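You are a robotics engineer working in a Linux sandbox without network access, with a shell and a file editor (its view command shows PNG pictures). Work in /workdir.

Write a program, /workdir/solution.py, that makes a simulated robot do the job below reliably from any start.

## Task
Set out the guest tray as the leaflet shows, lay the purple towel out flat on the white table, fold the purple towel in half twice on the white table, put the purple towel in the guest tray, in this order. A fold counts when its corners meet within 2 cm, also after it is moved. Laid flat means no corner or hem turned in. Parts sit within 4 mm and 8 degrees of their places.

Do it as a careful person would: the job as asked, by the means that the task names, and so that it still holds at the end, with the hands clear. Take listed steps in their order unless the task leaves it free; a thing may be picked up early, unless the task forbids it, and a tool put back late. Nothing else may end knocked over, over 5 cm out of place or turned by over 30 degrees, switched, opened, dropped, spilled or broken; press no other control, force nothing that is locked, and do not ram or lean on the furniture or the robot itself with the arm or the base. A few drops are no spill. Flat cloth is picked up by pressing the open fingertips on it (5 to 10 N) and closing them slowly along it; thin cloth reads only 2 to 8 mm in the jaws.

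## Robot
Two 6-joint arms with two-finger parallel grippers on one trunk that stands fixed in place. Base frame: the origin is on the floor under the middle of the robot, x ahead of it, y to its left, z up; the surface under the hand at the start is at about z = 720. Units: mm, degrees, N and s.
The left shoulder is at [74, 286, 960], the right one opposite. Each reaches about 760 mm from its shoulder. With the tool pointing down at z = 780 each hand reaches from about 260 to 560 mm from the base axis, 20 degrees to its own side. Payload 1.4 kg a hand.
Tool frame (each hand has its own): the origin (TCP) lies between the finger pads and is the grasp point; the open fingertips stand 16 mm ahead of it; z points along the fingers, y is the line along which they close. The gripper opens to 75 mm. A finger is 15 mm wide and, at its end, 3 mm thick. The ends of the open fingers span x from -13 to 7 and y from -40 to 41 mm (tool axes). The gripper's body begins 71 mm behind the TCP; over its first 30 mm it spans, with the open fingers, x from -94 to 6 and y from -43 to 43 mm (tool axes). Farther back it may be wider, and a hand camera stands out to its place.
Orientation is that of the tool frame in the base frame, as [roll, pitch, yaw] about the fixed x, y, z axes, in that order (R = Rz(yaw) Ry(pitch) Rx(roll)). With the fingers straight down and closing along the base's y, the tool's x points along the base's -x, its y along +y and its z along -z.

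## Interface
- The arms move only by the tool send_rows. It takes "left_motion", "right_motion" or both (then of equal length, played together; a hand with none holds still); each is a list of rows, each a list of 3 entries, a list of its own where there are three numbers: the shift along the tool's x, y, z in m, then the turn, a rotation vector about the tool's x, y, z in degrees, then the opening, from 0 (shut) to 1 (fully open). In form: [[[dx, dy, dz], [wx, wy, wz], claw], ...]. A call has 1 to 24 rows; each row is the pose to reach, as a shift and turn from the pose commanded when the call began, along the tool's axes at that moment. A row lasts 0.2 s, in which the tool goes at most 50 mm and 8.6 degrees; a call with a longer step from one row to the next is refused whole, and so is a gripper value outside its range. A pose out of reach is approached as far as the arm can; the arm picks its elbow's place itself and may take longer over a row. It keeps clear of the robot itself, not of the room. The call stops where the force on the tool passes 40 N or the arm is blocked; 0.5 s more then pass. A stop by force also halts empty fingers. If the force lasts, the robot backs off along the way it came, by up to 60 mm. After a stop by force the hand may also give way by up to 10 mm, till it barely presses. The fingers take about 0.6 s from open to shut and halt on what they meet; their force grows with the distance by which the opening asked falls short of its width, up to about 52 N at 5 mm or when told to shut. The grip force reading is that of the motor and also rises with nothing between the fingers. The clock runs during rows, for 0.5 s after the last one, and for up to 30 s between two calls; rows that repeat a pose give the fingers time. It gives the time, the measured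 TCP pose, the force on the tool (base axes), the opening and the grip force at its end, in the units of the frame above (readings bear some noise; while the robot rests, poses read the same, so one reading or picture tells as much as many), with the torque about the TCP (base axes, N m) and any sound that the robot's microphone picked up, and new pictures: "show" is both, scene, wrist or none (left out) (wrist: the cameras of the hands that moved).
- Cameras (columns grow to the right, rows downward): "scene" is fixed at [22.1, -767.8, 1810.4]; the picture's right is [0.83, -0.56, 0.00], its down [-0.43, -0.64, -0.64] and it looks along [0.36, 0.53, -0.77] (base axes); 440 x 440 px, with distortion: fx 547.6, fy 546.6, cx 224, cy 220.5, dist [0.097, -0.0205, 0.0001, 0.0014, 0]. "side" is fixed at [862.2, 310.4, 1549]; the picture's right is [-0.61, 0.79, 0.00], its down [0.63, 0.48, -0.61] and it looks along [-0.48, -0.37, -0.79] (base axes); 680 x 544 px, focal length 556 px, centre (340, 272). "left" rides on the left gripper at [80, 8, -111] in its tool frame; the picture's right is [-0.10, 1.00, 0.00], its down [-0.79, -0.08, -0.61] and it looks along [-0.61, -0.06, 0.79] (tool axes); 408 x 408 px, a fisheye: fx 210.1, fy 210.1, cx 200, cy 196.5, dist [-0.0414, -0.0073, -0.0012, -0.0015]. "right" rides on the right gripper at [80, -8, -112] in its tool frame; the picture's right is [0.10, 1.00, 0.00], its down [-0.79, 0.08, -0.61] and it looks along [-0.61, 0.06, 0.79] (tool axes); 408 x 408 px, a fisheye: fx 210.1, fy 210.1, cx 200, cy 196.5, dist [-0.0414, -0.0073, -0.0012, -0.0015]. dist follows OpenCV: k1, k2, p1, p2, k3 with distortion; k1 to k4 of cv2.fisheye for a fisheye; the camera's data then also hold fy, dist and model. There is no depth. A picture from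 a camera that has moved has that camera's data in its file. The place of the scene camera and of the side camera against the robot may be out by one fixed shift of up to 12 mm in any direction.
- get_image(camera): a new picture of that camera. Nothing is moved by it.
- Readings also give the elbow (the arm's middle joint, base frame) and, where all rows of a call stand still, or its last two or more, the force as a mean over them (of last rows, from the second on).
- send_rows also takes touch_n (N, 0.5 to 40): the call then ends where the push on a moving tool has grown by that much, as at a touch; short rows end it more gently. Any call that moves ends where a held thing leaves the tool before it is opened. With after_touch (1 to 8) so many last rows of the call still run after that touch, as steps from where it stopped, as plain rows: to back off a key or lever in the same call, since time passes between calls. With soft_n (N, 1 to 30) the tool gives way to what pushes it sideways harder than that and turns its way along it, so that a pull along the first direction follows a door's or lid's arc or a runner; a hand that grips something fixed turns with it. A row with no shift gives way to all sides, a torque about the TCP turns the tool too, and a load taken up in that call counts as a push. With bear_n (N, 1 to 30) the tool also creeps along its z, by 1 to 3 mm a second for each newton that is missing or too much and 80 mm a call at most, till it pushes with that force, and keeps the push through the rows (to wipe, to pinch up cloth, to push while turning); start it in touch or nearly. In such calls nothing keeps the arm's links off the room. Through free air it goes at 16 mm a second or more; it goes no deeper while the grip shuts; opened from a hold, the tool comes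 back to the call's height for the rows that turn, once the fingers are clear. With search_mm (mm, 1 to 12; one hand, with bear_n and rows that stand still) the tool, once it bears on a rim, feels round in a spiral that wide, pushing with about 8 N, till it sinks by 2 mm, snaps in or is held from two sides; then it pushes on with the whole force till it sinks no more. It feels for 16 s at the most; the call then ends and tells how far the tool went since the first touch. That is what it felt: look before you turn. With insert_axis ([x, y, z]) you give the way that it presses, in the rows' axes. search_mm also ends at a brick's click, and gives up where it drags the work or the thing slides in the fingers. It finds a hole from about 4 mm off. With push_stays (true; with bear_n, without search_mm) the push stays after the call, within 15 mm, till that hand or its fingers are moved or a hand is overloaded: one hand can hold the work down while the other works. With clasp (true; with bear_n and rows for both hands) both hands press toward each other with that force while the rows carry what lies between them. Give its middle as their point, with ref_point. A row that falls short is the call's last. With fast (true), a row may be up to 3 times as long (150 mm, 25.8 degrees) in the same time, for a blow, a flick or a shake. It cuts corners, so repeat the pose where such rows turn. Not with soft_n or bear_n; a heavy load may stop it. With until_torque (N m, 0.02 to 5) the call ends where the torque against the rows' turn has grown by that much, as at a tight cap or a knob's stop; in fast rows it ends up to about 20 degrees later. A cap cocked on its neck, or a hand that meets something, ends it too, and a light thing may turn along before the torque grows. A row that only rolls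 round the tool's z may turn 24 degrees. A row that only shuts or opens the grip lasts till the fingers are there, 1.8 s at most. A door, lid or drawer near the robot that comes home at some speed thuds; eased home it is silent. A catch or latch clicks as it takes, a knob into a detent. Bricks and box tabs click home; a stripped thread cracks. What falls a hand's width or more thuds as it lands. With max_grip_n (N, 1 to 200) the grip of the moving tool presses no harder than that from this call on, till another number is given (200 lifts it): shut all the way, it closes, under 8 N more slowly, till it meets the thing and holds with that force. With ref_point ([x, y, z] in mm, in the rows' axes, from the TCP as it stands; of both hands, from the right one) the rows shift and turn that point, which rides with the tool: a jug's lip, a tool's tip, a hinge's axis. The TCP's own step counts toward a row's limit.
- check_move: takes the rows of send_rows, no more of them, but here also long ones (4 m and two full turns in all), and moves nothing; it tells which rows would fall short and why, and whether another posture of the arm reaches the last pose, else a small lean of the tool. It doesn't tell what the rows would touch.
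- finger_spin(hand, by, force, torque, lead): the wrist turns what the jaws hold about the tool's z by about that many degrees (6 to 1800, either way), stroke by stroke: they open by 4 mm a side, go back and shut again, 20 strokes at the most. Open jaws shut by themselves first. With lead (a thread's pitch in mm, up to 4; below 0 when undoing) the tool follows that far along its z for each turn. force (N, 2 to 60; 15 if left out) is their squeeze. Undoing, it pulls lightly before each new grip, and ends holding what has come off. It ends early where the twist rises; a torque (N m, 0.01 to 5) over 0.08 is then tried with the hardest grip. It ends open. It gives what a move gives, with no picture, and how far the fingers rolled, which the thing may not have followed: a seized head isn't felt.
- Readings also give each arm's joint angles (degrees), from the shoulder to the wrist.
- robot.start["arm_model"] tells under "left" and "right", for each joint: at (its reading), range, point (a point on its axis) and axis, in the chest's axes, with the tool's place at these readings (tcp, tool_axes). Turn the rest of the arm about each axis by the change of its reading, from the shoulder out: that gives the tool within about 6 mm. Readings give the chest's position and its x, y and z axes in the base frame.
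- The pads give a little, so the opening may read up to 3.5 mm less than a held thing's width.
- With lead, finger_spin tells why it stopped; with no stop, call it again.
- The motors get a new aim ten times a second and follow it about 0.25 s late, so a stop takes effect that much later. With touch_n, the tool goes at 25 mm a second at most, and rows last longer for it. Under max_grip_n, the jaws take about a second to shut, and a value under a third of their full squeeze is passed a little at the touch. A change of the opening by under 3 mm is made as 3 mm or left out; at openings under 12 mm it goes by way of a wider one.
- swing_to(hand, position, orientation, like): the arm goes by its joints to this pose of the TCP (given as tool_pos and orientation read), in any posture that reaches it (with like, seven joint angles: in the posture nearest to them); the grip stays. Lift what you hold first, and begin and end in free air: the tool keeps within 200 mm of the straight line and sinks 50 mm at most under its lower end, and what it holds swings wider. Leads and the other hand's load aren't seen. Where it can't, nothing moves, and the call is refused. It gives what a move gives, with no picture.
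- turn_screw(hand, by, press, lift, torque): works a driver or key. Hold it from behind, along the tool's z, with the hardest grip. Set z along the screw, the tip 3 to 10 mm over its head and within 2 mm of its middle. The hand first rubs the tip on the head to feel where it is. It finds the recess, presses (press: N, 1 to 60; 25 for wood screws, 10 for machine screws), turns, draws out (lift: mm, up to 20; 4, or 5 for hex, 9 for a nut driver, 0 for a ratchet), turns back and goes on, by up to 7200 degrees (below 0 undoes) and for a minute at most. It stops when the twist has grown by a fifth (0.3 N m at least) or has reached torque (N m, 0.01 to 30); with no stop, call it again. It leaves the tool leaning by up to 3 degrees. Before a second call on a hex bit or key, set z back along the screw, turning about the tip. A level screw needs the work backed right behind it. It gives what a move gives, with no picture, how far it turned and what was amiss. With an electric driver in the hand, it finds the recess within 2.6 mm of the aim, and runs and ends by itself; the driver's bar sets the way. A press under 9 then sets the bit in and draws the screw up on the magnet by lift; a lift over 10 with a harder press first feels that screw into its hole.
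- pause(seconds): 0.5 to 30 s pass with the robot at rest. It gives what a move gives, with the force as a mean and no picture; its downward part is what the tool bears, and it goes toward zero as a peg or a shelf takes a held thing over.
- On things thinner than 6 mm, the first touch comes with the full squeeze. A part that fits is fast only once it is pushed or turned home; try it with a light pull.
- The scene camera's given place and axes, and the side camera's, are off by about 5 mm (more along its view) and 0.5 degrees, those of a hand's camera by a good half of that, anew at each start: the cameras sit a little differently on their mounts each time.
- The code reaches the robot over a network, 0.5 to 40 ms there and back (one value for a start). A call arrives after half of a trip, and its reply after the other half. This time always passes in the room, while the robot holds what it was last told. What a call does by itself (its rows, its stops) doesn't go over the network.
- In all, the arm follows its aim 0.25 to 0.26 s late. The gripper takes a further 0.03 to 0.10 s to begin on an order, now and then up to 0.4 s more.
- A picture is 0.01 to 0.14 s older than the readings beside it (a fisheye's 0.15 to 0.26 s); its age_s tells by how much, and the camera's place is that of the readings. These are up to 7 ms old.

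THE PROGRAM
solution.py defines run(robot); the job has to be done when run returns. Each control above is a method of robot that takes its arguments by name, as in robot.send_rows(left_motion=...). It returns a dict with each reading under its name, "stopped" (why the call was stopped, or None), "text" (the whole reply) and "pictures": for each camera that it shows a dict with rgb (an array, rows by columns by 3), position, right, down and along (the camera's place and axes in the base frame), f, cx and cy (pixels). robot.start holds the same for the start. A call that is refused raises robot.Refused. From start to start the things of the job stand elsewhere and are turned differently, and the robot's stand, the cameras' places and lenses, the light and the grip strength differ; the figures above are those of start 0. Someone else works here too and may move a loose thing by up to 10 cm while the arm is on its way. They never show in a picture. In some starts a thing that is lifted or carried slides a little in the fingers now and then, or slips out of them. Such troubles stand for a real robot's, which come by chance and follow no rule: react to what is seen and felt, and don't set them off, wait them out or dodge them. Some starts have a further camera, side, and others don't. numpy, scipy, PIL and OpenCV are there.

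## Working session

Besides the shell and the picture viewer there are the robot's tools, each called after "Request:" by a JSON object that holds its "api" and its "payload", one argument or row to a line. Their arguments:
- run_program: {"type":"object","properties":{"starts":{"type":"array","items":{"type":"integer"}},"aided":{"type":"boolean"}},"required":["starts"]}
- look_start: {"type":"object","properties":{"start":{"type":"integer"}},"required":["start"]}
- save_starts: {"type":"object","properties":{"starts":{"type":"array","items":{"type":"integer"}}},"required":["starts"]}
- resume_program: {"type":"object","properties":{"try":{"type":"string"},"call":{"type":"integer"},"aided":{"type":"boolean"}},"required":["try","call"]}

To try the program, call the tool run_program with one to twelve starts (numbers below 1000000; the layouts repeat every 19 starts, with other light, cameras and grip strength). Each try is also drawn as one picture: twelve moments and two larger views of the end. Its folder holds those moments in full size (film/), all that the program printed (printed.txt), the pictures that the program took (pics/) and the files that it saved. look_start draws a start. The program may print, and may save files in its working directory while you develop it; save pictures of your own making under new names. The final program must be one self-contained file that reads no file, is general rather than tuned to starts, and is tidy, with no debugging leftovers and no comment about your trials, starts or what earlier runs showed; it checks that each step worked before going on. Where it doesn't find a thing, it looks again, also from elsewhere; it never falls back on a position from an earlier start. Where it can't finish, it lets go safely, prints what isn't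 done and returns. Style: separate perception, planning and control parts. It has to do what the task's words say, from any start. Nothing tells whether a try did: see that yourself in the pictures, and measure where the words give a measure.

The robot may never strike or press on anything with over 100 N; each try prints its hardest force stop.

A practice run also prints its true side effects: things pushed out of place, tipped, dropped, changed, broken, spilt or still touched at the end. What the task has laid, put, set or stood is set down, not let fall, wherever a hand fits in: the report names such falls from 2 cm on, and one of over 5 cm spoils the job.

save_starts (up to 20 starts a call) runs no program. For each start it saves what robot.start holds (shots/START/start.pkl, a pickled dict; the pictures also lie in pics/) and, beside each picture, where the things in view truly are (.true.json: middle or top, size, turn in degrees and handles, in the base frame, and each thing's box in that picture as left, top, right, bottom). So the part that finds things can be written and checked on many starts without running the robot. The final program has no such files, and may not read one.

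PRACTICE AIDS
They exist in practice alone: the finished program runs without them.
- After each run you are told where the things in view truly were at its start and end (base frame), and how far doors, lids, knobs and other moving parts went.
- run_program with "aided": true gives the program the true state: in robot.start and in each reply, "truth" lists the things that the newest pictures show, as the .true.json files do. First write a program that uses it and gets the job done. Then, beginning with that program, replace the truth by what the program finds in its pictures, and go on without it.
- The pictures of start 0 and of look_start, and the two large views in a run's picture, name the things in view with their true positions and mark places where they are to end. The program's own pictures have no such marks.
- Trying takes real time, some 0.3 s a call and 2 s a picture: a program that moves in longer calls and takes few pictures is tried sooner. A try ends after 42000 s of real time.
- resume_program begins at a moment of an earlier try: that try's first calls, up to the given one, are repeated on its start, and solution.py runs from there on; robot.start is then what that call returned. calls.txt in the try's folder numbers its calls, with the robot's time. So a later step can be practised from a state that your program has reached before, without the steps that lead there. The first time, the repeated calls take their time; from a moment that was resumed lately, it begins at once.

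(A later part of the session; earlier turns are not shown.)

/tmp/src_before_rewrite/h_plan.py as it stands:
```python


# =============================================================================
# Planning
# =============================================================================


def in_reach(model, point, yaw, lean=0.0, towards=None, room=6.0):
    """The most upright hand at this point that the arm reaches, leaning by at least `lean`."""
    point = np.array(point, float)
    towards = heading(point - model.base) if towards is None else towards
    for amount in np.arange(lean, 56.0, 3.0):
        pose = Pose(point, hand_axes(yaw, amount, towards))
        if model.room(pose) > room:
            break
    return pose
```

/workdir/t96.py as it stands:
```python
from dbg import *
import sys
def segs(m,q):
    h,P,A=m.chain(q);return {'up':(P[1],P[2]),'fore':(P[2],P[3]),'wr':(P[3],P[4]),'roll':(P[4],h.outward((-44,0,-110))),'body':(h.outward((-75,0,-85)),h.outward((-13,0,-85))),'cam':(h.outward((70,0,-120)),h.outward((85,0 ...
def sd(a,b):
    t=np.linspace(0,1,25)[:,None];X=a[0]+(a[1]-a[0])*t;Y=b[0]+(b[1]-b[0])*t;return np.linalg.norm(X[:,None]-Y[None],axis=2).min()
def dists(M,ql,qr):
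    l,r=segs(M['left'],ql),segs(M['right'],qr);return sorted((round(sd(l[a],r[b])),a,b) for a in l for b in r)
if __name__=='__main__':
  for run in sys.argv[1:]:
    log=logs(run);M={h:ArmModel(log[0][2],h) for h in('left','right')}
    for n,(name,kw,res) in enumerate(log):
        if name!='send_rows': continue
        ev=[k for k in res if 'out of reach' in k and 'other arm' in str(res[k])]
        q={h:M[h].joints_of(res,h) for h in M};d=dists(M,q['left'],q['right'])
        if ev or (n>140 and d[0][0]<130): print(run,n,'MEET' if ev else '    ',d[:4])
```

```bash
cd /workdir && cat src/i0_part_plan.py src/h_plan.py; cat exp/e36.py; cat exp/e26.py
```

```text
# =============================================================================
# Planning: the parts
# =============================================================================

MOST_LEAN = 62.0


def hand_points(opening):
    """Points over the fingers, the gripper's body and its camera, in the tool frame."""
    points = []
    for z in np.arange(FINGERTIP, -66.0, -6.0):
        back = min(np.interp(-z, -FINGER_Z, FINGER_BACK_X), -12.0)
        thick = max(np.interp(-z, -FINGER_Z, FINGER_OUTER_Y), 3.0)
        points += [(x, side * (opening / 2 + y), z) for x in np.linspace(back, FINGER_FRONT_X - 2, 3 + int(-back / 14))
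                   for y in (0, thick) for side in (1, -1)]
    points += [(x, y, -71) for x in np.linspace(-94, 10, 8) for y in np.linspace(-50, 50, 7)]
    points += [(x, y, -94) for x in np.linspace(30, 105, 6) for y in np.linspace(-30, 30, 5)]
    points += [(-94, y, z) for y in np.linspace(-45, 45, 5) for z in np.arange(-91, -200, -20)]
    points += [(x, y, -160) for x in (-40, 20, 105) for y in (-50, 0, 50)]
    return np.array(points, float)


def part_points(shape):
    return np.vstack([shape.contour(z, step=30.0) for z in np.linspace(0, shape.height, 4)])


def clear_of_trunk(hand):
    """How far the gripper keeps in front of the robot's trunk, with room to turn."""
    points = hand.outward([(x, y, z) for x in (-94, 105) for y in (-42, 42) for z in (-90, -200)])
    return np.maximum(points[:, 0] - 178, np.abs(points[:, 1]) - 470).min()


def clear_of_pedestal(hand):
    """How far the gripper keeps off the block that the trunk stands on."""
    x, y, z = hand.outward([(x, y, z) for x in (-76, 8) for y in (-59, 59) for z in (-71, -110)]
                           + [(x, 0, z) for x in (50, 85) for z in (-105, -140)] + [(0, -40, 10), (0, 40, 10)]).T
    return np.max([x - 170, np.abs(y) - 470, z - 875], axis=0).min()


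def swing_of(model, hand):
    """The hand's yaw, counted through the middle of the range of its wrist."""
    outward = heading(hand.p - model.base)
    return outward + wrap(heading(hand.R[:, 1]) - 90 - outward)


def way_between(model, start, goal):
    """Poses from start to goal that turn the hand the way that its wrist can, and keep it clear of the trunk."""
    swing = swing_of(model, goal) - swing_of(model, start)
    unswung = Pose(goal.p, turn(UP * -swing) @ goal.R)
    count = 1 + int(max(abs(swing) / 20, norm(start.step_to(unswung)[3:]) / 20, norm(goal.p - start.p) / 60))
    poses = [start.blend(unswung, k / count).nudged(np.r_[0, 0, 0, UP * swing * k / count]) for k in range(1, count)]
    return [pose.shifted(vec(max(-clear_of_trunk(pose), 0), 0, 0)) for pose in poses] + [goal]


class Surroundings:
    """What the right hand and its load have to keep clear of."""

    def __init__(self, scene, parts):
        self.board, self.tray = scene.board, scene.tray
        self.things = standing_solids(scene.tray, parts)
        self.solids = self.things + [
            (scene.board.shifted(UP * (TABLE - 100)), Solid(BOARD_HALF + 500, 0.0, 100.0)),
            (scene.board.shifted(UP * TABLE), Solid(BOARD_HALF, 0.0, BOARD - TABLE)),
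            (scene.tray.shifted(UP * BOARD), Solid(TRAY_HALF, 0.0, TRAY_FLOOR - BOARD))]
        self.solids += [(scene.tray @ on_floor(ring, z=TRAY_FLOOR), Solid((radius, radius), radius, 14.0))
                        for ring, radius in [(ring, 19.4) for ring in BOTTLE_RINGS] + [(JAR_RING, 28.2)]]
        self.solids.append((scene.tray @ on_floor(DISH_FRAME, z=TRAY_FLOOR), Solid(DISH_FRAME_HALF, 0.0, 4.0)))

    def distance(self, points):
        return min(solid.distance(pose.inward(points)).min() for pose, solid in self.solids)

    def gap(self, points):
        """The least distance of these points from the things, and from the leaflet that leans behind the board."""
        x, _, z = self.board.inward(points).T
        return min((BOARD_HALF[0] + 15 + 0.5 * np.maximum(z - TABLE, 70) - x).min(), self.distance(points))

    def way_over(self, model, points, start, goal, margin):
        """Poses that take these points on the hand up, across at the least height that clears all, and down."""
        way = [at_level(pose, 0.0) for pose in [start] + way_between(model, start, goal)]
        swept = np.vstack([a.blend(b, share).outward(points) for a, b in zip(way, way[1:]) for share in np.linspace(0, 1, 6)])
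        z = min(start.p[2], goal.p[2])
        while z < 930 and self.distance(swept + UP * z) < margin:
            z += 5
        across = [at_level(pose, z) for pose in way]
        return [at_level(start, max(z, start.p[2]))] + across[1:-1] + [at_level(goal, max(z, goal.p[2])), goal]

    def free_spots(self, part):
        """Places away from where it is now where a part can be set aside, the roomiest first."""
        def crowding(spot):
            room = min(solid.distance(pose.inward(spot.p + UP * 12)) for pose, solid in self.things)
            return abs(spot.p[0] - 380) / 20 - min(room, 100.0) + max(100 - norm(spot.p - part.pose.p), 0) * upright

        upright = tilt_of(part.pose) < 40
        spots = [self.board @ on_floor((x, y), z=BOARD) for x in range(-90, 130, 20) for y in range(-200, -110, 20)]
        spots += [self.tray @ on_floor((x, y), z=TRAY_FLOOR) for x in range(-70, 90, 35) for y in (35, 70)]
        if part.hue is not None:
            spots += [self.board @ on_floor((x, -305), z=TABLE) for x in range(-70, 90, 35)]
        return sorted(spots, key=crowding)[:9:3]

    def lying_spots(self, part, shoulder):
        """Poses to lay a toppled part down in, its top toward the shoulder: from there the hand can stand it up."""
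        lying = Pose(vec(-part.shape.height / 2, 0, part.shape.half[0]), turn([0, 90, 0]))
        spots = [Pose(spot.p) @ on_floor((0, 0), heading(shoulder - spot.p) + askew) @ lying
                 for spot in self.free_spots(part)[:2] for askew in (0, 35, -35, 70, -70)]
        return [spot for spot in spots if tilt_of(part.pose) > 40 and norm(spot.R[:, 2] - part.pose.R[:, 2]) + norm(spot.p - part.pose.p) / 100 > 0.5]


@dataclass
class Grasp:
    """How the hand takes a part, in the part's frame, how wide it is there, with which opening, and where the part is to be set."""

    grip: Pose
    width: float
    opening: float
    target: Pose


def handling_cost(model, hand, gap):
    """What speaks against a pose of the hand that leaves this gap; infinite if it is ruled out."""
    if gap < 1.5 or clear_of_pedestal(hand) < -10 or lean_of(hand) > MOST_LEAN:
        return math.inf
    room = min(model.room(hand), model.room(hand.shifted(UP * 80)))
    if room < 3:
        return math.inf
    askew = abs(swing_of(model, hand) - heading(hand.p - model.base))
    return 60 / (gap + 0.5) + 25 / room + askew / 60 + lean_of(hand) / 8 + max(8 - clear_of_pedestal(hand), 0) / 2


def spins(part, target, held, model, others):
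    """(cost, pose) of the ways to turn a part that is held like this when it is set on the target, the best first."""
    points, choices = hand_points(release_opening(part)), []
    for spin in np.arange(0.0, 360.0, 15.0 if part.shape.round else 180.0):
        pose = target @ on_floor((0, 0), spin)
        hand = pose @ held.inverse()
        if abs(hand.R[2, 1]) < 0.25:
            choices.append((handling_cost(model, hand, min(others.gap(hand.outward(points)), 14.0)), pose))
    return sorted((choice for choice in choices if choice[0] < math.inf), key=lambda choice: choice[0])


def release_opening(part):
    return min(part.shape.grip_width + 13.0, FULL_OPENING)


def grips(part, crosswise):
    """(grip, width) of the ways to take a part; with `crosswise` also those that won't do at its seat.

    A hold is a point so far up from the shape's grip that lies so far ahead of the TCP.
    """
    shape, tilt = part.shape, tilt_of(part.pose)
    leans = (0, 8, -8, 16, -16, 24, -24, 32) if tilt < 12 else (0, 15, -15, 30, -30, 45, -45, 60, -60, 75, -75, 90, -90, 105, -105)
    if shape.height < 50:
        holds = [(-9, 9)]
    else:
        holds = [(0, 0)] if tilt < 40 else [(0, 0), (0, 9), (-16, 9), (14, 9), (-32, 11), (0, 13)]
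    for lean in leans:
        for up, back in holds:
            for yaw in np.arange(0.0, 360.0, 15.0) if shape.round else (90.0, -90.0):
                for end in (0.0, 180.0) if shape is DISH else (0.0,):
                    grip = Pose(shape.grip + UP * up, hand_axes(yaw, lean)) @ Pose(UP * -back)
                    yield on_floor((0, 0), end) @ grip, shape.grip_width
        if crosswise and shape is SOAP:
            yield from [(Pose(shape.grip, hand_axes(yaw, lean)), 2 * shape.half[1]) for yaw in (0.0, 180.0)]


def plan_grasps(part, target, model, others, crosswise):
    """The grasps that leave room both where the part is and at the target, the roomiest first."""
    shape, choices, at_target = part.shape, [], {}
    for grip, width in grips(part, crosswise):
        hand = part.pose @ grip
        kind = tuple(np.round(np.r_[grip.R[2], grip.p[2]], 2)) if shape.round else len(at_target)
        if abs(hand.R[2, 1]) > 0.2 or lean_of(hand) > MOST_LEAN or at_target.get(kind) == []:
            continue
        openings = [opening + width - shape.grip_width for opening in shape.openings]
        gaps = [min(others.gap(hand.outward(hand_points(opening))), (opening - width) / 2) for opening in openings]
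        shut = others.gap(hand.outward(hand_points(width))) if max(gaps) > 1.5 else 0.0
        cost = handling_cost(model, hand, min(max(gaps), 2 * shut))
        if cost < math.inf and kind not in at_target:
            at_target[kind] = spins(part, target, grip.inverse(), model, others)
        if cost < math.inf and at_target[kind]:
            choices.append((cost + at_target[kind][0][0], Grasp(grip, width, openings[int(np.argmax(gaps))], at_target[kind][0][1])))
    return [grasp for _, grasp in sorted(choices, key=lambda choice: choice[0])]


# =============================================================================
# Planning: hand poses
# =============================================================================


def least_lean(model, pose_at, most=50.0):
    """The pose_at(lean) with the least lean that the arm reaches with room to spare, or else the roomiest."""
    rooms = []
    for lean in np.arange(0.0, most + 1, 5.0):
        rooms.append(model.room(pose_at(lean)))
        if rooms[-1] > 5:
            low, high = max(lean - 5, 0), lean
            while high - low > 1:
                middle = (low + high) / 2
                low, high = (low, middle) if model.room(pose_at(middle)) > 5 else (middle, high)
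            return pose_at(high)
    return pose_at(5.0 * np.argmax(rooms))


def lean_of(pose):
    return math.degrees(math.acos(min(-pose.R[2, 2], 1.0)))


def leaning_out(model, point, axes, lean):
    """These axes with the fingers swung away from the arm's shoulder."""
    outward = direction(heading(point - model.base))
    return turn(vec(outward[1], -outward[0], 0) * lean) @ axes


def in_reach(model, point, yaw, lean=0.0):
    """The hand at this point, leaning outward as far as the arm needs."""
    point = np.array(point, float)
    return least_lean(model, lambda more: Pose(point, leaning_out(model, point, hand_axes(yaw, lean), more)))


def on_tips(point, axes):
    return Pose(point - axes[:, 2] * FINGERTIP + UP * 6 * abs(axes[2, 0]), axes)


def tilting(tilt):
    """Raises the finger toward `tilt`, by turning the hand so many degrees as that vector is long."""
    return turn((tilt[1], -tilt[0], 0))


def tips_at(model, point, yaw, lean=0.0, tilt=(0.0, 0.0)):
    """The hand with its fingertips at this point, leaning outward as far as the arm needs."""
    return least_lean(model, lambda more: on_tips(point, leaning_out(model, point, tilting(tilt) @ hand_axes(yaw, lean), more)))


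def tips_level_at(model, point, yaw, lean=0.0, tilt=(0.0, 0.0)):
    """The hand with its fingertips at this point: to reach it, it leans only about the line of closing."""
    sense = 1 if abs(wrap(heading(point - model.base) - yaw)) < 90 else -1
    return least_lean(model, lambda more: on_tips(point, tilting(tilt) @ hand_axes(yaw, lean + sense * more)), 40.0)
def tr(tag,w):
    T=REC[0].truth;d=T['china soap dish'];t=T['bamboo guest tray'];c=np.array(d['centre'])-t['centre'];part=w.parts[4]
    b=(w.arm.pose@w.held).p-w.seat_of(part).p
    return '%s(%.0f %.0f %.0f t%s y%s|%.1f %.1f %.1f f%.0f,%.0f)'%(tag,c[0]+63.8,c[1]+114.2,d['centre'][2]-742,d['tilt'],round(wrap(d['yaw']-t['yaw']+90,180)),*b,w.arm.force[0],w.arm.force[2])
class Trial(TrayWork):
    def check_seat(self,part):
        self.sight();t=REC[0].truth['china soap dish']
        part.pose=self.seat_of(part) if REC[0].fake else on_floor(t['centre'],t['yaw']+90,t['centre'][2]-8)
    def insert(self,part):
        rim=part.depth;arm=self.arm;V=self.variant;o=[]
        self.bring(self.seat_of(part), rim + SLIDE_MARGIN)
        self.ease_to(self.over(self.seat_of(part), max(rim + 5, 15)), tries=1)
        for shift in SEAT_TRIES[:4]:
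            shift=shift+self.see_load();seat=self.seat_of(part).shifted(shift)
            sense=np.sign(seat.inward(arm.pose.p)[0]);back=seat.R[:,0]*sense;across=seat.R[:,1]
            if V[0]=='A':
                tilt,ahead,pull=V[1:4]
                heel=Pose(vec(37*sense,0,0));tilted=(seat@heel@Pose(R=turn([0,tilt*sense,0]))@heel.inverse()).shifted(-back*ahead)
                self.ease_to(self.over(tilted,rim+3));o.append(tr('H',self))
                h=self.sink(tilted,-3.0,stride=4);o.append(tr('D',self))
                if h<3:
                    g=self.over(tilted,-1.5).shifted(back*(ahead+pull));self.go(g,rows=4,dwell=1,press=FEATHER_PRESS);o.append(tr('P',self))
                    if V[4]:
                        self.go(self.over(seat,-1.5).shifted(back*(pull-1)),rows=3,dwell=1,press=FEATHER_PRESS);o.append(tr('L',self))
                    break
            else:
                seat=seat.shifted(-back*V[1])
                self.ease_to(self.over(seat,rim+3));o.append(tr('H',self))
                h=self.sink(seat,rim-8,stride=4);o.append(tr('D',self))
                if h<3:
                    if V[0]=='C':
                        goal=self.over(seat,-3.0)
                        for tag,ss in(('Y',(4*across,-4*across,0*across)),('B',(4*back,)),('R',(back,))):
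                            self.go(*[goal.shifted(s) for s in ss for _ in range(2)],stride=3,dwell=1,press=2*FEATHER_PRESS);o.append(tr(tag,self))
                    break
            self.go(self.over(seat, max(rim + 6, 15)), dwell=2, press=0)
        mid=self.over(self.seat_of(part),3.0)
        if V!=('C',0.7):
            self.go(at_level(arm.stand,arm.pose.p[2]+0.7),rows=2,dwell=1,press=0);o.append(tr('U',self))
        part.pose,self.load=arm.pose@self.held,None
        arm.jaws(arm.width+14.5);o.append(tr('O',self))
        if V[0]=='B':
            play=(arm.width-4)/2+V[2]
            self.go(mid,rows=2,press=0)
            for tag,s in(('F',-play),('N',play)): self.go(mid.shifted(back*s),rows=4,dwell=1);o.append(tr(tag,self))
            self.go(mid,rows=2)
        self.go(arm.stand.shifted(UP*48),stride=12,dwell=2,press=0);o.append(tr('E',self))
        say('TRIAL',V,'hand',sense*round(seat.R[0,0]),*o,'tray',REC[0].truth['bamboo guest tray']['centre'])
VARIANTS=[('A',5,3,2.5,0),('B',1.5,1),('A',5,3,2.5,1),('C',0.7),('D',0),('C',0.6)]
def experiment(robot):
    rec,body,scene,L,R=begin(robot)
    w=Trial(body,scene);dish=w.parts[4]
    if rec.fake: fake_parts(rec,w,scene)
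    w.survey(OVER_BOARD)
    for k in range(6):
        w.variant=VARIANTS[(k+START)%6]
        try: w.move_part(dish)
        except Trouble as t:
            say('TROUBLE',t);w.let_go();w.survey(OVER_BOARD)
        w.failed=[]
def fake_parts(rec,w,scene):
    def true(p):
        t=rec.truth[NAMES[p.name]];return on_floor(t['centre'],t['yaw']+90,t['foot_top_z'][0])
    for p in w.parts: p.pose=true(p)
    globals()['locate']=lambda p,*s:p.pose
    globals()['fit_part']=lambda s,p,pose,*a:Sighting(pose,100,100,.5)
    w.on_seat=lambda *a:True
    R=w.arm;jaws=R.jaws;take=w.take
    def t(p,g):
        def j(o,**k): jaws(g.width);R.width=g.width
        R.jaws=j;take(p,g);R.jaws=jaws
    w.take=t
MOST_TROUBLES=8
def fake_parts(rec,w,scene):
    def true(p):
        t=rec.truth[NAMES[p.name]];return on_floor(t['centre'],t['yaw']+90,t['foot_top_z'][0])
    for p in w.parts: p.pose=true(p)
    globals()['locate']=lambda p,*s:p.pose
    globals()['fit_part']=lambda s,p,pose,*a:Sighting(pose,100,100,.5)
    w.on_seat=lambda *a:True
    R=w.arm;jaws=R.jaws;take=w.take
    def t(p,g):
        def j(o,**k): jaws(g.width);R.width=g.width
        R.jaws=j;take(p,g);R.jaws=jaws
    w.take=t
def drops(rec,w,which):
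    """lets these parts fall once, somewhere on their way"""
    rng=np.random.default_rng(START);travel=w.travel;todo=[w.parts[k] for k in which]
    def t(goal,opening=None):
        if w.load in todo:
            todo.remove(w.load);rows=in_steps([w.arm.pose],[[p] for p in w.way_to(goal)],30,7);n=rng.integers(1,len(rows)+1)
            way=[r[0] for r in rows[:n]];w.go(*way[:-3]) if len(way)>3 else None
            w.arm.aim.opening=min(w.arm.width+20,75);w.arm.move(*way[-3:],dwell=2);name,w.load=w.load.name,None;w.arm.picture()
            raise Trouble(f'DROPPED {name} at {n}/{len(rows)}')
        travel(goal,opening)
    w.travel=t;survey=w.survey
    def s(v):
        try: survey(v)
        finally:
            for p in w.loose:
                q=rec.truth[NAMES[p.name]]
                if q['tilt']>2 or p.pose is None or norm(p.pose.outward(UP*p.shape.height/2)-q['centre'])>5: rec.mark('FOUND',p.name,q['centre'],'tilt',q['tilt'],p.pose and (p.pose.outward(UP*p.shape.height/2)-q['centre'],round(tilt_of(p.pose))))
    w.survey=s
def experiment(robot):
    rec,body,scene,L,R=begin(robot,('right',))
    w=TrayWork(body,scene)
    if rec.fake: fake_parts(rec,w,scene)
    else: keep_tags(rec,scene);drops(rec,w,[START%4,(START+2)%4,4+(START//2)%4])
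    w.set_out();rec.mark('DONE')
```

```bash
cd /workdir && cat src/m_towel.py; cat dry.py
```

```text
# =============================================================================
# The job: the towel
# =============================================================================

PINCH_PRESS = 8.0
PULL_PRESS = 5.0
TOUCH_PRESS = 2.0


class TowelWork:
    """The left hand looks at the towel and draws it over the table; both hands fold and carry it.

    `towel` is its outline as it was last seen.
    """

    def __init__(self, body, scene):
        self.body, self.scene = body, scene
        self.left, self.right = body.left, body.right
        self.place = Workplace(scene.board)
        self.towel = None

    # The steps

    def lay_flat(self):
        self.park_right()
        for _ in range(8):
            self.survey(1)
            pulls = flattening_pulls(self.towel, self.place)
            if not pulls:
                return
            self.draw(next((pull for pull in pulls if pull.room(self.left.model) > 3), pulls[-1]), 1)
        raise Trouble("the towel doesn't lie flat")

    def fold_twice(self):
        self.fold(FirstFold, TOWEL_LENGTH / 2, TOWEL_WIDTH)
        self.stage("FOLD1")  #dev
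        self.turn(next_turn, 2)
        self.stage("TURNED")  #dev
        self.fold(SecondFold, TOWEL_WIDTH / 2, TOWEL_LENGTH / 2)

    def put_in_tray(self):
        self.turn(next_stack_turn, 4)
        self.stage("STACKED")  #dev
        carry = self.take_edge(lambda: Carry(self.towel, self.place, self.bay, self.left, self.right))
        self.note("held")  #dev
        self.go(carry.way_over(), stride=22, swing=6, dwell=2)
        self.note("over")  #dev
        self.go(carry.way_down(), stride=14, swing=5, dwell=1)
        self.note("down")  #dev
        self.press(carry.at_rest(), PULL_PRESS)
        self.spread(carry.at_rest(carry.follow), carry.opening)
        self.rise(carry.arms, 110)
        self.part_hands()
        self.check_bay()

    def let_go(self):
        """Lowers what the fingers still have, opens them, and takes the hands up."""
        arms = [self.left, self.right]
        holding = [arm for arm in arms if arm.aim.opening == 0 and arm.width > 1.5]
        if holding:
            self.body.shift(holding, UP * (TRAY_TOP - min(arm.tip[2] for arm in holding)), touch_n=8.0)
            self.body.jaws(holding, 50)
        self.body.move({arm: [at_level(arm.pose, max(arm.pose.p[2], 880))] for arm in arms}, stride=20, press=0)

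    # Looking

    @property
    def bay(self):
        return self.scene.tray @ Pose(at_height(BAY, TRAY_FLOOR))

    def survey(self, layers):
        """The left hand looks at the towel from above; once more from higher up if need be."""
        arm, views = self.left, []
        for z, sideways in ((930, 0), (990, 50), (990, -50)):
            for x in sorted(self.place.viewpoints[layers], key=lambda x: abs(x - arm.pose.p[0])):
                y = self.place.middle + (30 if layers < 2 else 0) + sideways
                self.go({arm: [in_reach(arm.model, (x, y, z), 0.0)]}, opening=0, dwell=2)
                views.append(self.scene.look(arm))
            self.towel = find_towel(ClothSight(*views), TABLE + layers * LAYER, *self.place.bounds)
            if self.towel is not None:
                trace("survey", self.towel.corners.astype(int).tolist(), self.towel.lengths, self.towel.widths, truth=True)  #dev
                return
        raise Trouble("the towel isn't found")

    def find_corners(self, edge, ends):
        """Each hand looks closely at the corner that it is to pinch; tells whether any was seen."""
        seen = False
        for end in ends:
            corner = ClothSight(end.arm.picture()).corner(end.corner, -edge.inward(end), edge.side(end), edge.top, 22.0, edge.hems)
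            trace("corner", end.corner, corner, truth=True)  #dev
            if corner is not None:
                end.corner, seen = corner, True
        return seen

    def find_goals(self, fold, reach):
        """Each hand looks at the corner that its own is to meet; gives what they saw."""
        sights = {}
        for end in fold.ends:
            sights[end] = ClothSight(end.arm.picture())
            corner = sights[end].corner(end.goal, fold.way, fold.side(end), fold.top, reach, fold.hems)
            trace("goal", end.goal, corner, truth=end is fold.ends[-1])  #dev
            if corner is not None:
                end.goal = corner
        fold.square_to_goals()
        return sights

    def check_bay(self):
        arm, bay = self.right, self.bay
        self.go({arm: [in_reach(arm.model, bay.outward((30, -20, 190)), 20.0)]}, opening=0, dwell=2)
        towel = find_towel(ClothSight(self.scene.look(arm)), TRAY_FLOOR + 4 * LAYER, bay.p[:2] - 190, bay.p[:2] + 190)
        towel and trace("bay", towel.corners - bay.p[:2], towel.lengths, towel.widths)  #dev
        if towel is None or (np.abs(towel.corners - bay.p[:2]) > BAY_HALF + 15).any():
            raise Trouble("the towel isn't seen to lie in its bay")

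    # Moving

    def go(self, goals, **options):
        ended = self.body.move(goals, **options)
        if ended and not ("out of reach" in ended and all(norm(arm.pose.p - own[-1].p) < 12 for arm, own in goals.items())):
            raise Trouble(f"a move ended early ({ended})")

    def rise(self, arms, height, **options):
        self.go({arm: [arm.stand.shifted(UP * height)] for arm in arms}, **options)

    def park_right(self):
        arm = self.right
        back = arm.pose.p + at_height(unit((arm.model.base - arm.pose.p)[:2]) * 30, 0)
        up = in_reach(arm.model, at_height(back, max(back[2], 890)), swing_of(arm.model, arm.pose))
        self.go({arm: [up] + way_between(arm.model, up, in_reach(arm.model, (330, self.place.board_side - 190, 920), 50.0))})

    def part_hands(self):
        left, right = self.left, self.right
        self.go({left: [in_reach(left.model, left.pose.p + vec(0, 140, 30), -90.0, 25.0)],
                 right: [in_reach(right.model, right.pose.p + vec(0, -50, 30), 90.0, 15.0)]})
        self.go({left: [in_reach(left.model, (330, self.place.board_side + 240, 930), 0.0)]})

    def press(self, poses, force):
        """Sets the fingertips down lightly at these poses, and then presses with about this force."""
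        self.go({arm: [pose] for arm, pose in poses.items()}, rows=3, dwell=1, press=TOUCH_PRESS)
        trace("touched", *[(arm.tip, arm.force) for arm in poses])  #dev
        for _ in range(3):
            self.go({arm: [at_level(pose, arm.pose.p[2] - 1)] for arm, pose in poses.items()}, rows=2, press=force)
            trace("pressed", *[(arm.tip, arm.force) for arm in poses])  #dev
            if all(abs(arm.force[2] - force) < 2.5 or abs(arm.pose.p[2] - 1 - arm.stand.p[2]) < 1 for arm in poses):
                return

    # Drawing the towel over the table

    def draw(self, pull, layers):
        arm = self.left
        touch = pull.poses(arm.model, TABLE + 2 * layers)[0]
        self.go({arm: [touch.shifted(UP * 70), touch.shifted(UP * 14)]}, opening=FULL_OPENING)
        self.press({arm: touch}, PULL_PRESS)
        z = TABLE + 2 * layers + arm.stand.p[2] - touch.p[2]
        ended = arm.move(*pull.poses(arm.model, z)[1:], stride=20, swing=4, dwell=1)
        trace("drawn", *[(s[0], round(s[1])) for s in (pull.stations[0], pull.stations[-1])], arm.tip, arm.force, "z", round(z))  #dev
        self.rise([arm], 12 if ended else 6, rows=2, press=0)
        self.rise([arm], 50)

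    def turn(self, next_pull, layers):
        for _ in range(7):
            pull = next_pull(self.towel, self.place)
            if pull is None:
                return
            self.draw(pull, layers)
            self.survey(layers)
        raise Trouble("the towel doesn't come round")

    # Pinching

    def take_edge(self, plan):
        """Pinches the edge that plan() gives, wherever the towel is by then, and gives that edge."""
        edge = self.come_to(plan())
        if edge.layers < 4 and not self.find_corners(edge, edge.ends):
            self.rise(edge.arms, 60)
            self.park_right()
            self.survey(edge.layers)
            edge = self.come_to(plan())
            self.find_corners(edge, edge.ends)
        ends = edge.ends
        for _ in range(5):
            poses = {end.arm: edge.pinch_pose(end) for end in ends}
            self.go({arm: [pose.shifted(UP * 10)] for arm, pose in poses.items()}, rows=2)
            self.body.settle({arm: pose.shifted(UP * 10) for arm, pose in poses.items()}, tolerance=2.0, tries=1)
            self.press(poses, PINCH_PRESS)
            if edge.layers == 1:
                self.feel_table(ends)
            self.pinch({end.arm: edge.inward(end) * edge.follow for end in ends})
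            ends = [end for end in ends if end.arm.width < end.least]
            if not ends:
                return edge
            self.rise([end.arm for end in ends], -3, rows=2, press=PULL_PRESS)
            self.spread({end.arm: poses[end.arm] for end in ends}, edge.opening)
            if edge.layers < 4:
                self.find_corners(edge, ends)
            for end in ends:
                end.tilt = min(end.tilt + 3, 19.0)
        raise Trouble("the towel's edge isn't in the fingers")

    def come_to(self, edge):
        for end in reversed(edge.ends):
            self.go({end.arm: [edge.pinch_pose(end).shifted(UP * 80)]}, opening=edge.opening)
        self.go({end.arm: [edge.pinch_pose(end).shifted(UP * 30)] for end in edge.ends}, dwell=2)
        return edge

    def feel_table(self, ends):
        """Corrects the arms' models by where they met the table. The right camera looks at its corner aslant,
        so an error of height has also shifted that corner sideways."""
        for end in ends:
            if end.arm.force[2] > 4:
                trace("touch", end.arm.side, round(end.arm.tip[2], 1), end.arm.force)  #dev
                if end.arm is self.right:
                    end.drift += 1.5 * np.clip(end.arm.tip[2] - TABLE - 1.8, -4, 4)
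                end.arm.learn_touch(TABLE + 1)

    def pinch(self, shifts):
        """Shuts the pressed fingertips slowly, while the hands move by {arm: shift}."""
        arms, goals = list(shifts), {arm: [arm.stand.shifted(at_height(shift, 0))] for arm, shift in shifts.items()}
        for _ in range(3):
            rows = max(2, round(max(arm.aim.opening for arm in arms) / 8))
            if not self.body.move(goals, rows=rows, dwell=1, opening=0, press=PINCH_PRESS):
                break
            for arm in arms:
                arm.aim.opening = arm.width
        trace("pinched", *[(arm.tip, arm.force, arm.width) for arm in arms])  #dev
        self.body.shift(arms, UP * 4, rows=2, opening=0, press=0)

    def spread(self, poses, opening):
        """Undoes a pinch: the fingers open while they press, back to where they stood, and rise."""
        self.go({arm: [at_level(pose, arm.stand.p[2])] for arm, pose in poses.items()}, rows=7, dwell=1, opening=opening)
        trace("spread", *[(arm.tip, arm.force) for arm in poses])  #dev
        self.rise(list(poses), 7, rows=2, press=0)
        self.go({arm: [pose.shifted(UP * 32)] for arm, pose in poses.items()}, dwell=2)

    # Folding

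    def fold(self, kind, length, width):
        """Makes a fold of this kind, after which the towel has to be about so long and wide."""
        fold = self.take_edge(lambda: kind(self.towel, self.left, self.right))
        self.go(fold.raised(self.towel.middle), stride=24, swing=6, dwell=2)
        self.find_goals(fold, 45.0)
        self.go({end.arm: fold.arc(end) for end in fold.ends}, stride=22, swing=6, dwell=2)
        sights = self.find_goals(fold, 26.0)
        if kind is FirstFold:
            self.line_up_stripes(fold, sights)
        lows = {end.arm: fold.pose(end, end.short, 14.0) for end in fold.ends}
        self.go({arm: [pose] for arm, pose in lows.items()}, rows=3, dwell=2)
        self.body.settle(lows, tolerance=2.0, tries=1)
        trace("low", *[(arm.pose.p - pose.p) for arm, pose in lows.items()])  #dev
        self.unroll(fold)
        self.park_right()
        self.survey(2 * fold.layers)
        if np.abs(np.r_[self.towel.lengths - length, self.towel.widths - width]).max() > 45:
            raise Trouble("the towel isn't folded in half")

    def line_up_stripes(self, fold, sights):
        """Draws the hovering hem on till the stripes of its layer are nearly over those of the lower one."""
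        for tries_left in (2, 1, 0):
            missing = {end: fold.shortfall(end, self.stripe_distance(fold, end, sights[end])) for end in fold.ends}
            trace("short", *[(round(missing[end], 1), round(fold.to_go(end))) for end in fold.ends])  #dev
            short = {end: fold.to_go(end) - np.clip(missing[end], -8, 20) for end in fold.ends}
            if max(missing.values()) < 8 or not tries_left:
                break
            self.go({end.arm: [fold.pose(end, short[end] + max(3.0, -missing[end]), fold.hover)] for end in fold.ends}, rows=2, dwell=1)
            sights = self.find_goals(fold, 14.0)
        for end in fold.ends:
            end.short += short[end]

    def stripe_distance(self, fold, end, sight):
        """From the goal to the upper layer's second stripe behind its hem; the fold's loop tells which one that is."""
        inside = end.goal - fold.side(end) * 45
        loop = sight.edge(inside - fold.way * fold.length / 2, -fold.way, 60.0, fold.top + 3, 30.0)
        expected = 2 * STRIPE_PITCH + (1.6 * (4 - loop.beyond(inside) - fold.length / 2) if loop else 15)
        stripe = sight.stripe(inside - fold.way * expected, fold.way, 60.0, fold.top + 6, 24.0)
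        return stripe and stripe.beyond(inside)

    def unroll(self, fold):
        """Opens the fingers with the trailing one at rest, then lets that one sweep the tuck open."""
        self.go({arm: [arm.pose.shifted(at_height(fold.way * 22, 4))] for arm in fold.arms}, rows=4, dwell=1, opening=44)
        self.go({arm: [arm.pose.shifted(at_height(fold.way * 15, up)) for up in (22, 110)] for arm in fold.arms}, stride=20)
    def note(self, tag):  #dev
        L, R = self.left, self.right; L.picture(); trace(tag, R.tip, R.width, L.tip, L.width, L.force, R.force, truth=True)  #dev
    def stage(self, tag):  #dev
        REC[0].towel(tag)  #dev
"""kinematic dry run: python dry.py start [start...]"""
import sys,os,json,glob,pickle,runpy
from lib import *
from t96 import dists
class Refused(Exception): pass
class Fake:
    Refused=Refused;fake=True
    def __init__(s,k):
        s.start=pickle.load(open(f'/workdir/shots/{k%19}/start.pkl','rb'));T={}
        for f in glob.glob(f'/workdir/shots/{k%19}/pics/*.true.json'):
            for t in json.load(open(f))['things']: T[t['name']]=t
        s.start['truth']=list(T.values());s.start['stopped']=None;s.r={k:v for k,v in s.start.items() if k!='truth'};s.m={h:ArmModel(s.start,h) for h in('left','right')}
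    def send_rows(s,**kw):
        r=dict(s.r);n=0;Q={h:[s.m[h].joints_of(r,h)] for h in s.m}
        for h in s.m:
            rows=kw.get(h+'_motion')
            if not rows: continue
            n=len(rows);assert n<=24
            p0=read_pose(r,h);last=Pose();q=s.m[h].joints_of(r,h)
            for d,w,g in rows:
                P=Pose(np.array(d)*1000,turn(w));st=last.step_to(P);assert norm(st[:3])<50 and norm(st[3:])<8.6,st;last=P
                qq=q;q=s.m[h].solve(p0@P,q,s.m[h].chain);assert q is not None,(h,qq,(p0@P).p,d);lim=s.m[h].limits
                Q[h].append(q)
                if (q<lim[:,0]+2).any() or (q>lim[:,1]-2).any(): s.limit(h,q,(p0@P).p)
            P=p0@P;r[h+'_tool_pos']=P.p;r[h+'_orientation']=Rotation.from_matrix(P.R).as_euler('xyz',degrees=True);r[h+'_joint angles']=np.insert(q,2,0);r[h+'_gripper_width']=max(g*75,15.)
        d=min(dists(s.m,Q['left'][min(k,len(Q['left'])-1)],Q['right'][min(k,len(Q['right'])-1)])[0]+(k,) for k in range(0,n+1,2))
        if d[0]<128 and d[1:3]!=('body','body') and os.environ.get('NEAR'): print('   NEAR',round(r['clock']),d,np.round(r['left_tool_pos']),np.round(r['right_tool_pos']))
        r['clock']+=n*.2+.5;s.r=r;return r
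    def limit(s,h,q,p):
        if s.r['clock']!=getattr(s,'lc',-1) and getattr(s,'nl',0)<3: print('   LIMIT',round(s.r['clock']),h,q.round(),p.round());s.nl=getattr(s,'nl',0)+1
        s.lc=s.r['clock']
    def check_move(s,**kw): return {'text':''}
    def pause(s,seconds): return s.r
    def get_image(s,camera): return {'pictures':{camera:s.start['pictures'][camera]}}
for k in map(int,sys.argv[1:]):
    d=f'/workdir/tmp/dry_start{k}';os.makedirs(d,exist_ok=True);os.chdir(d);print('=====',k)
    runpy.run_path('/workdir/solution.py')['run'](Fake(k))
```

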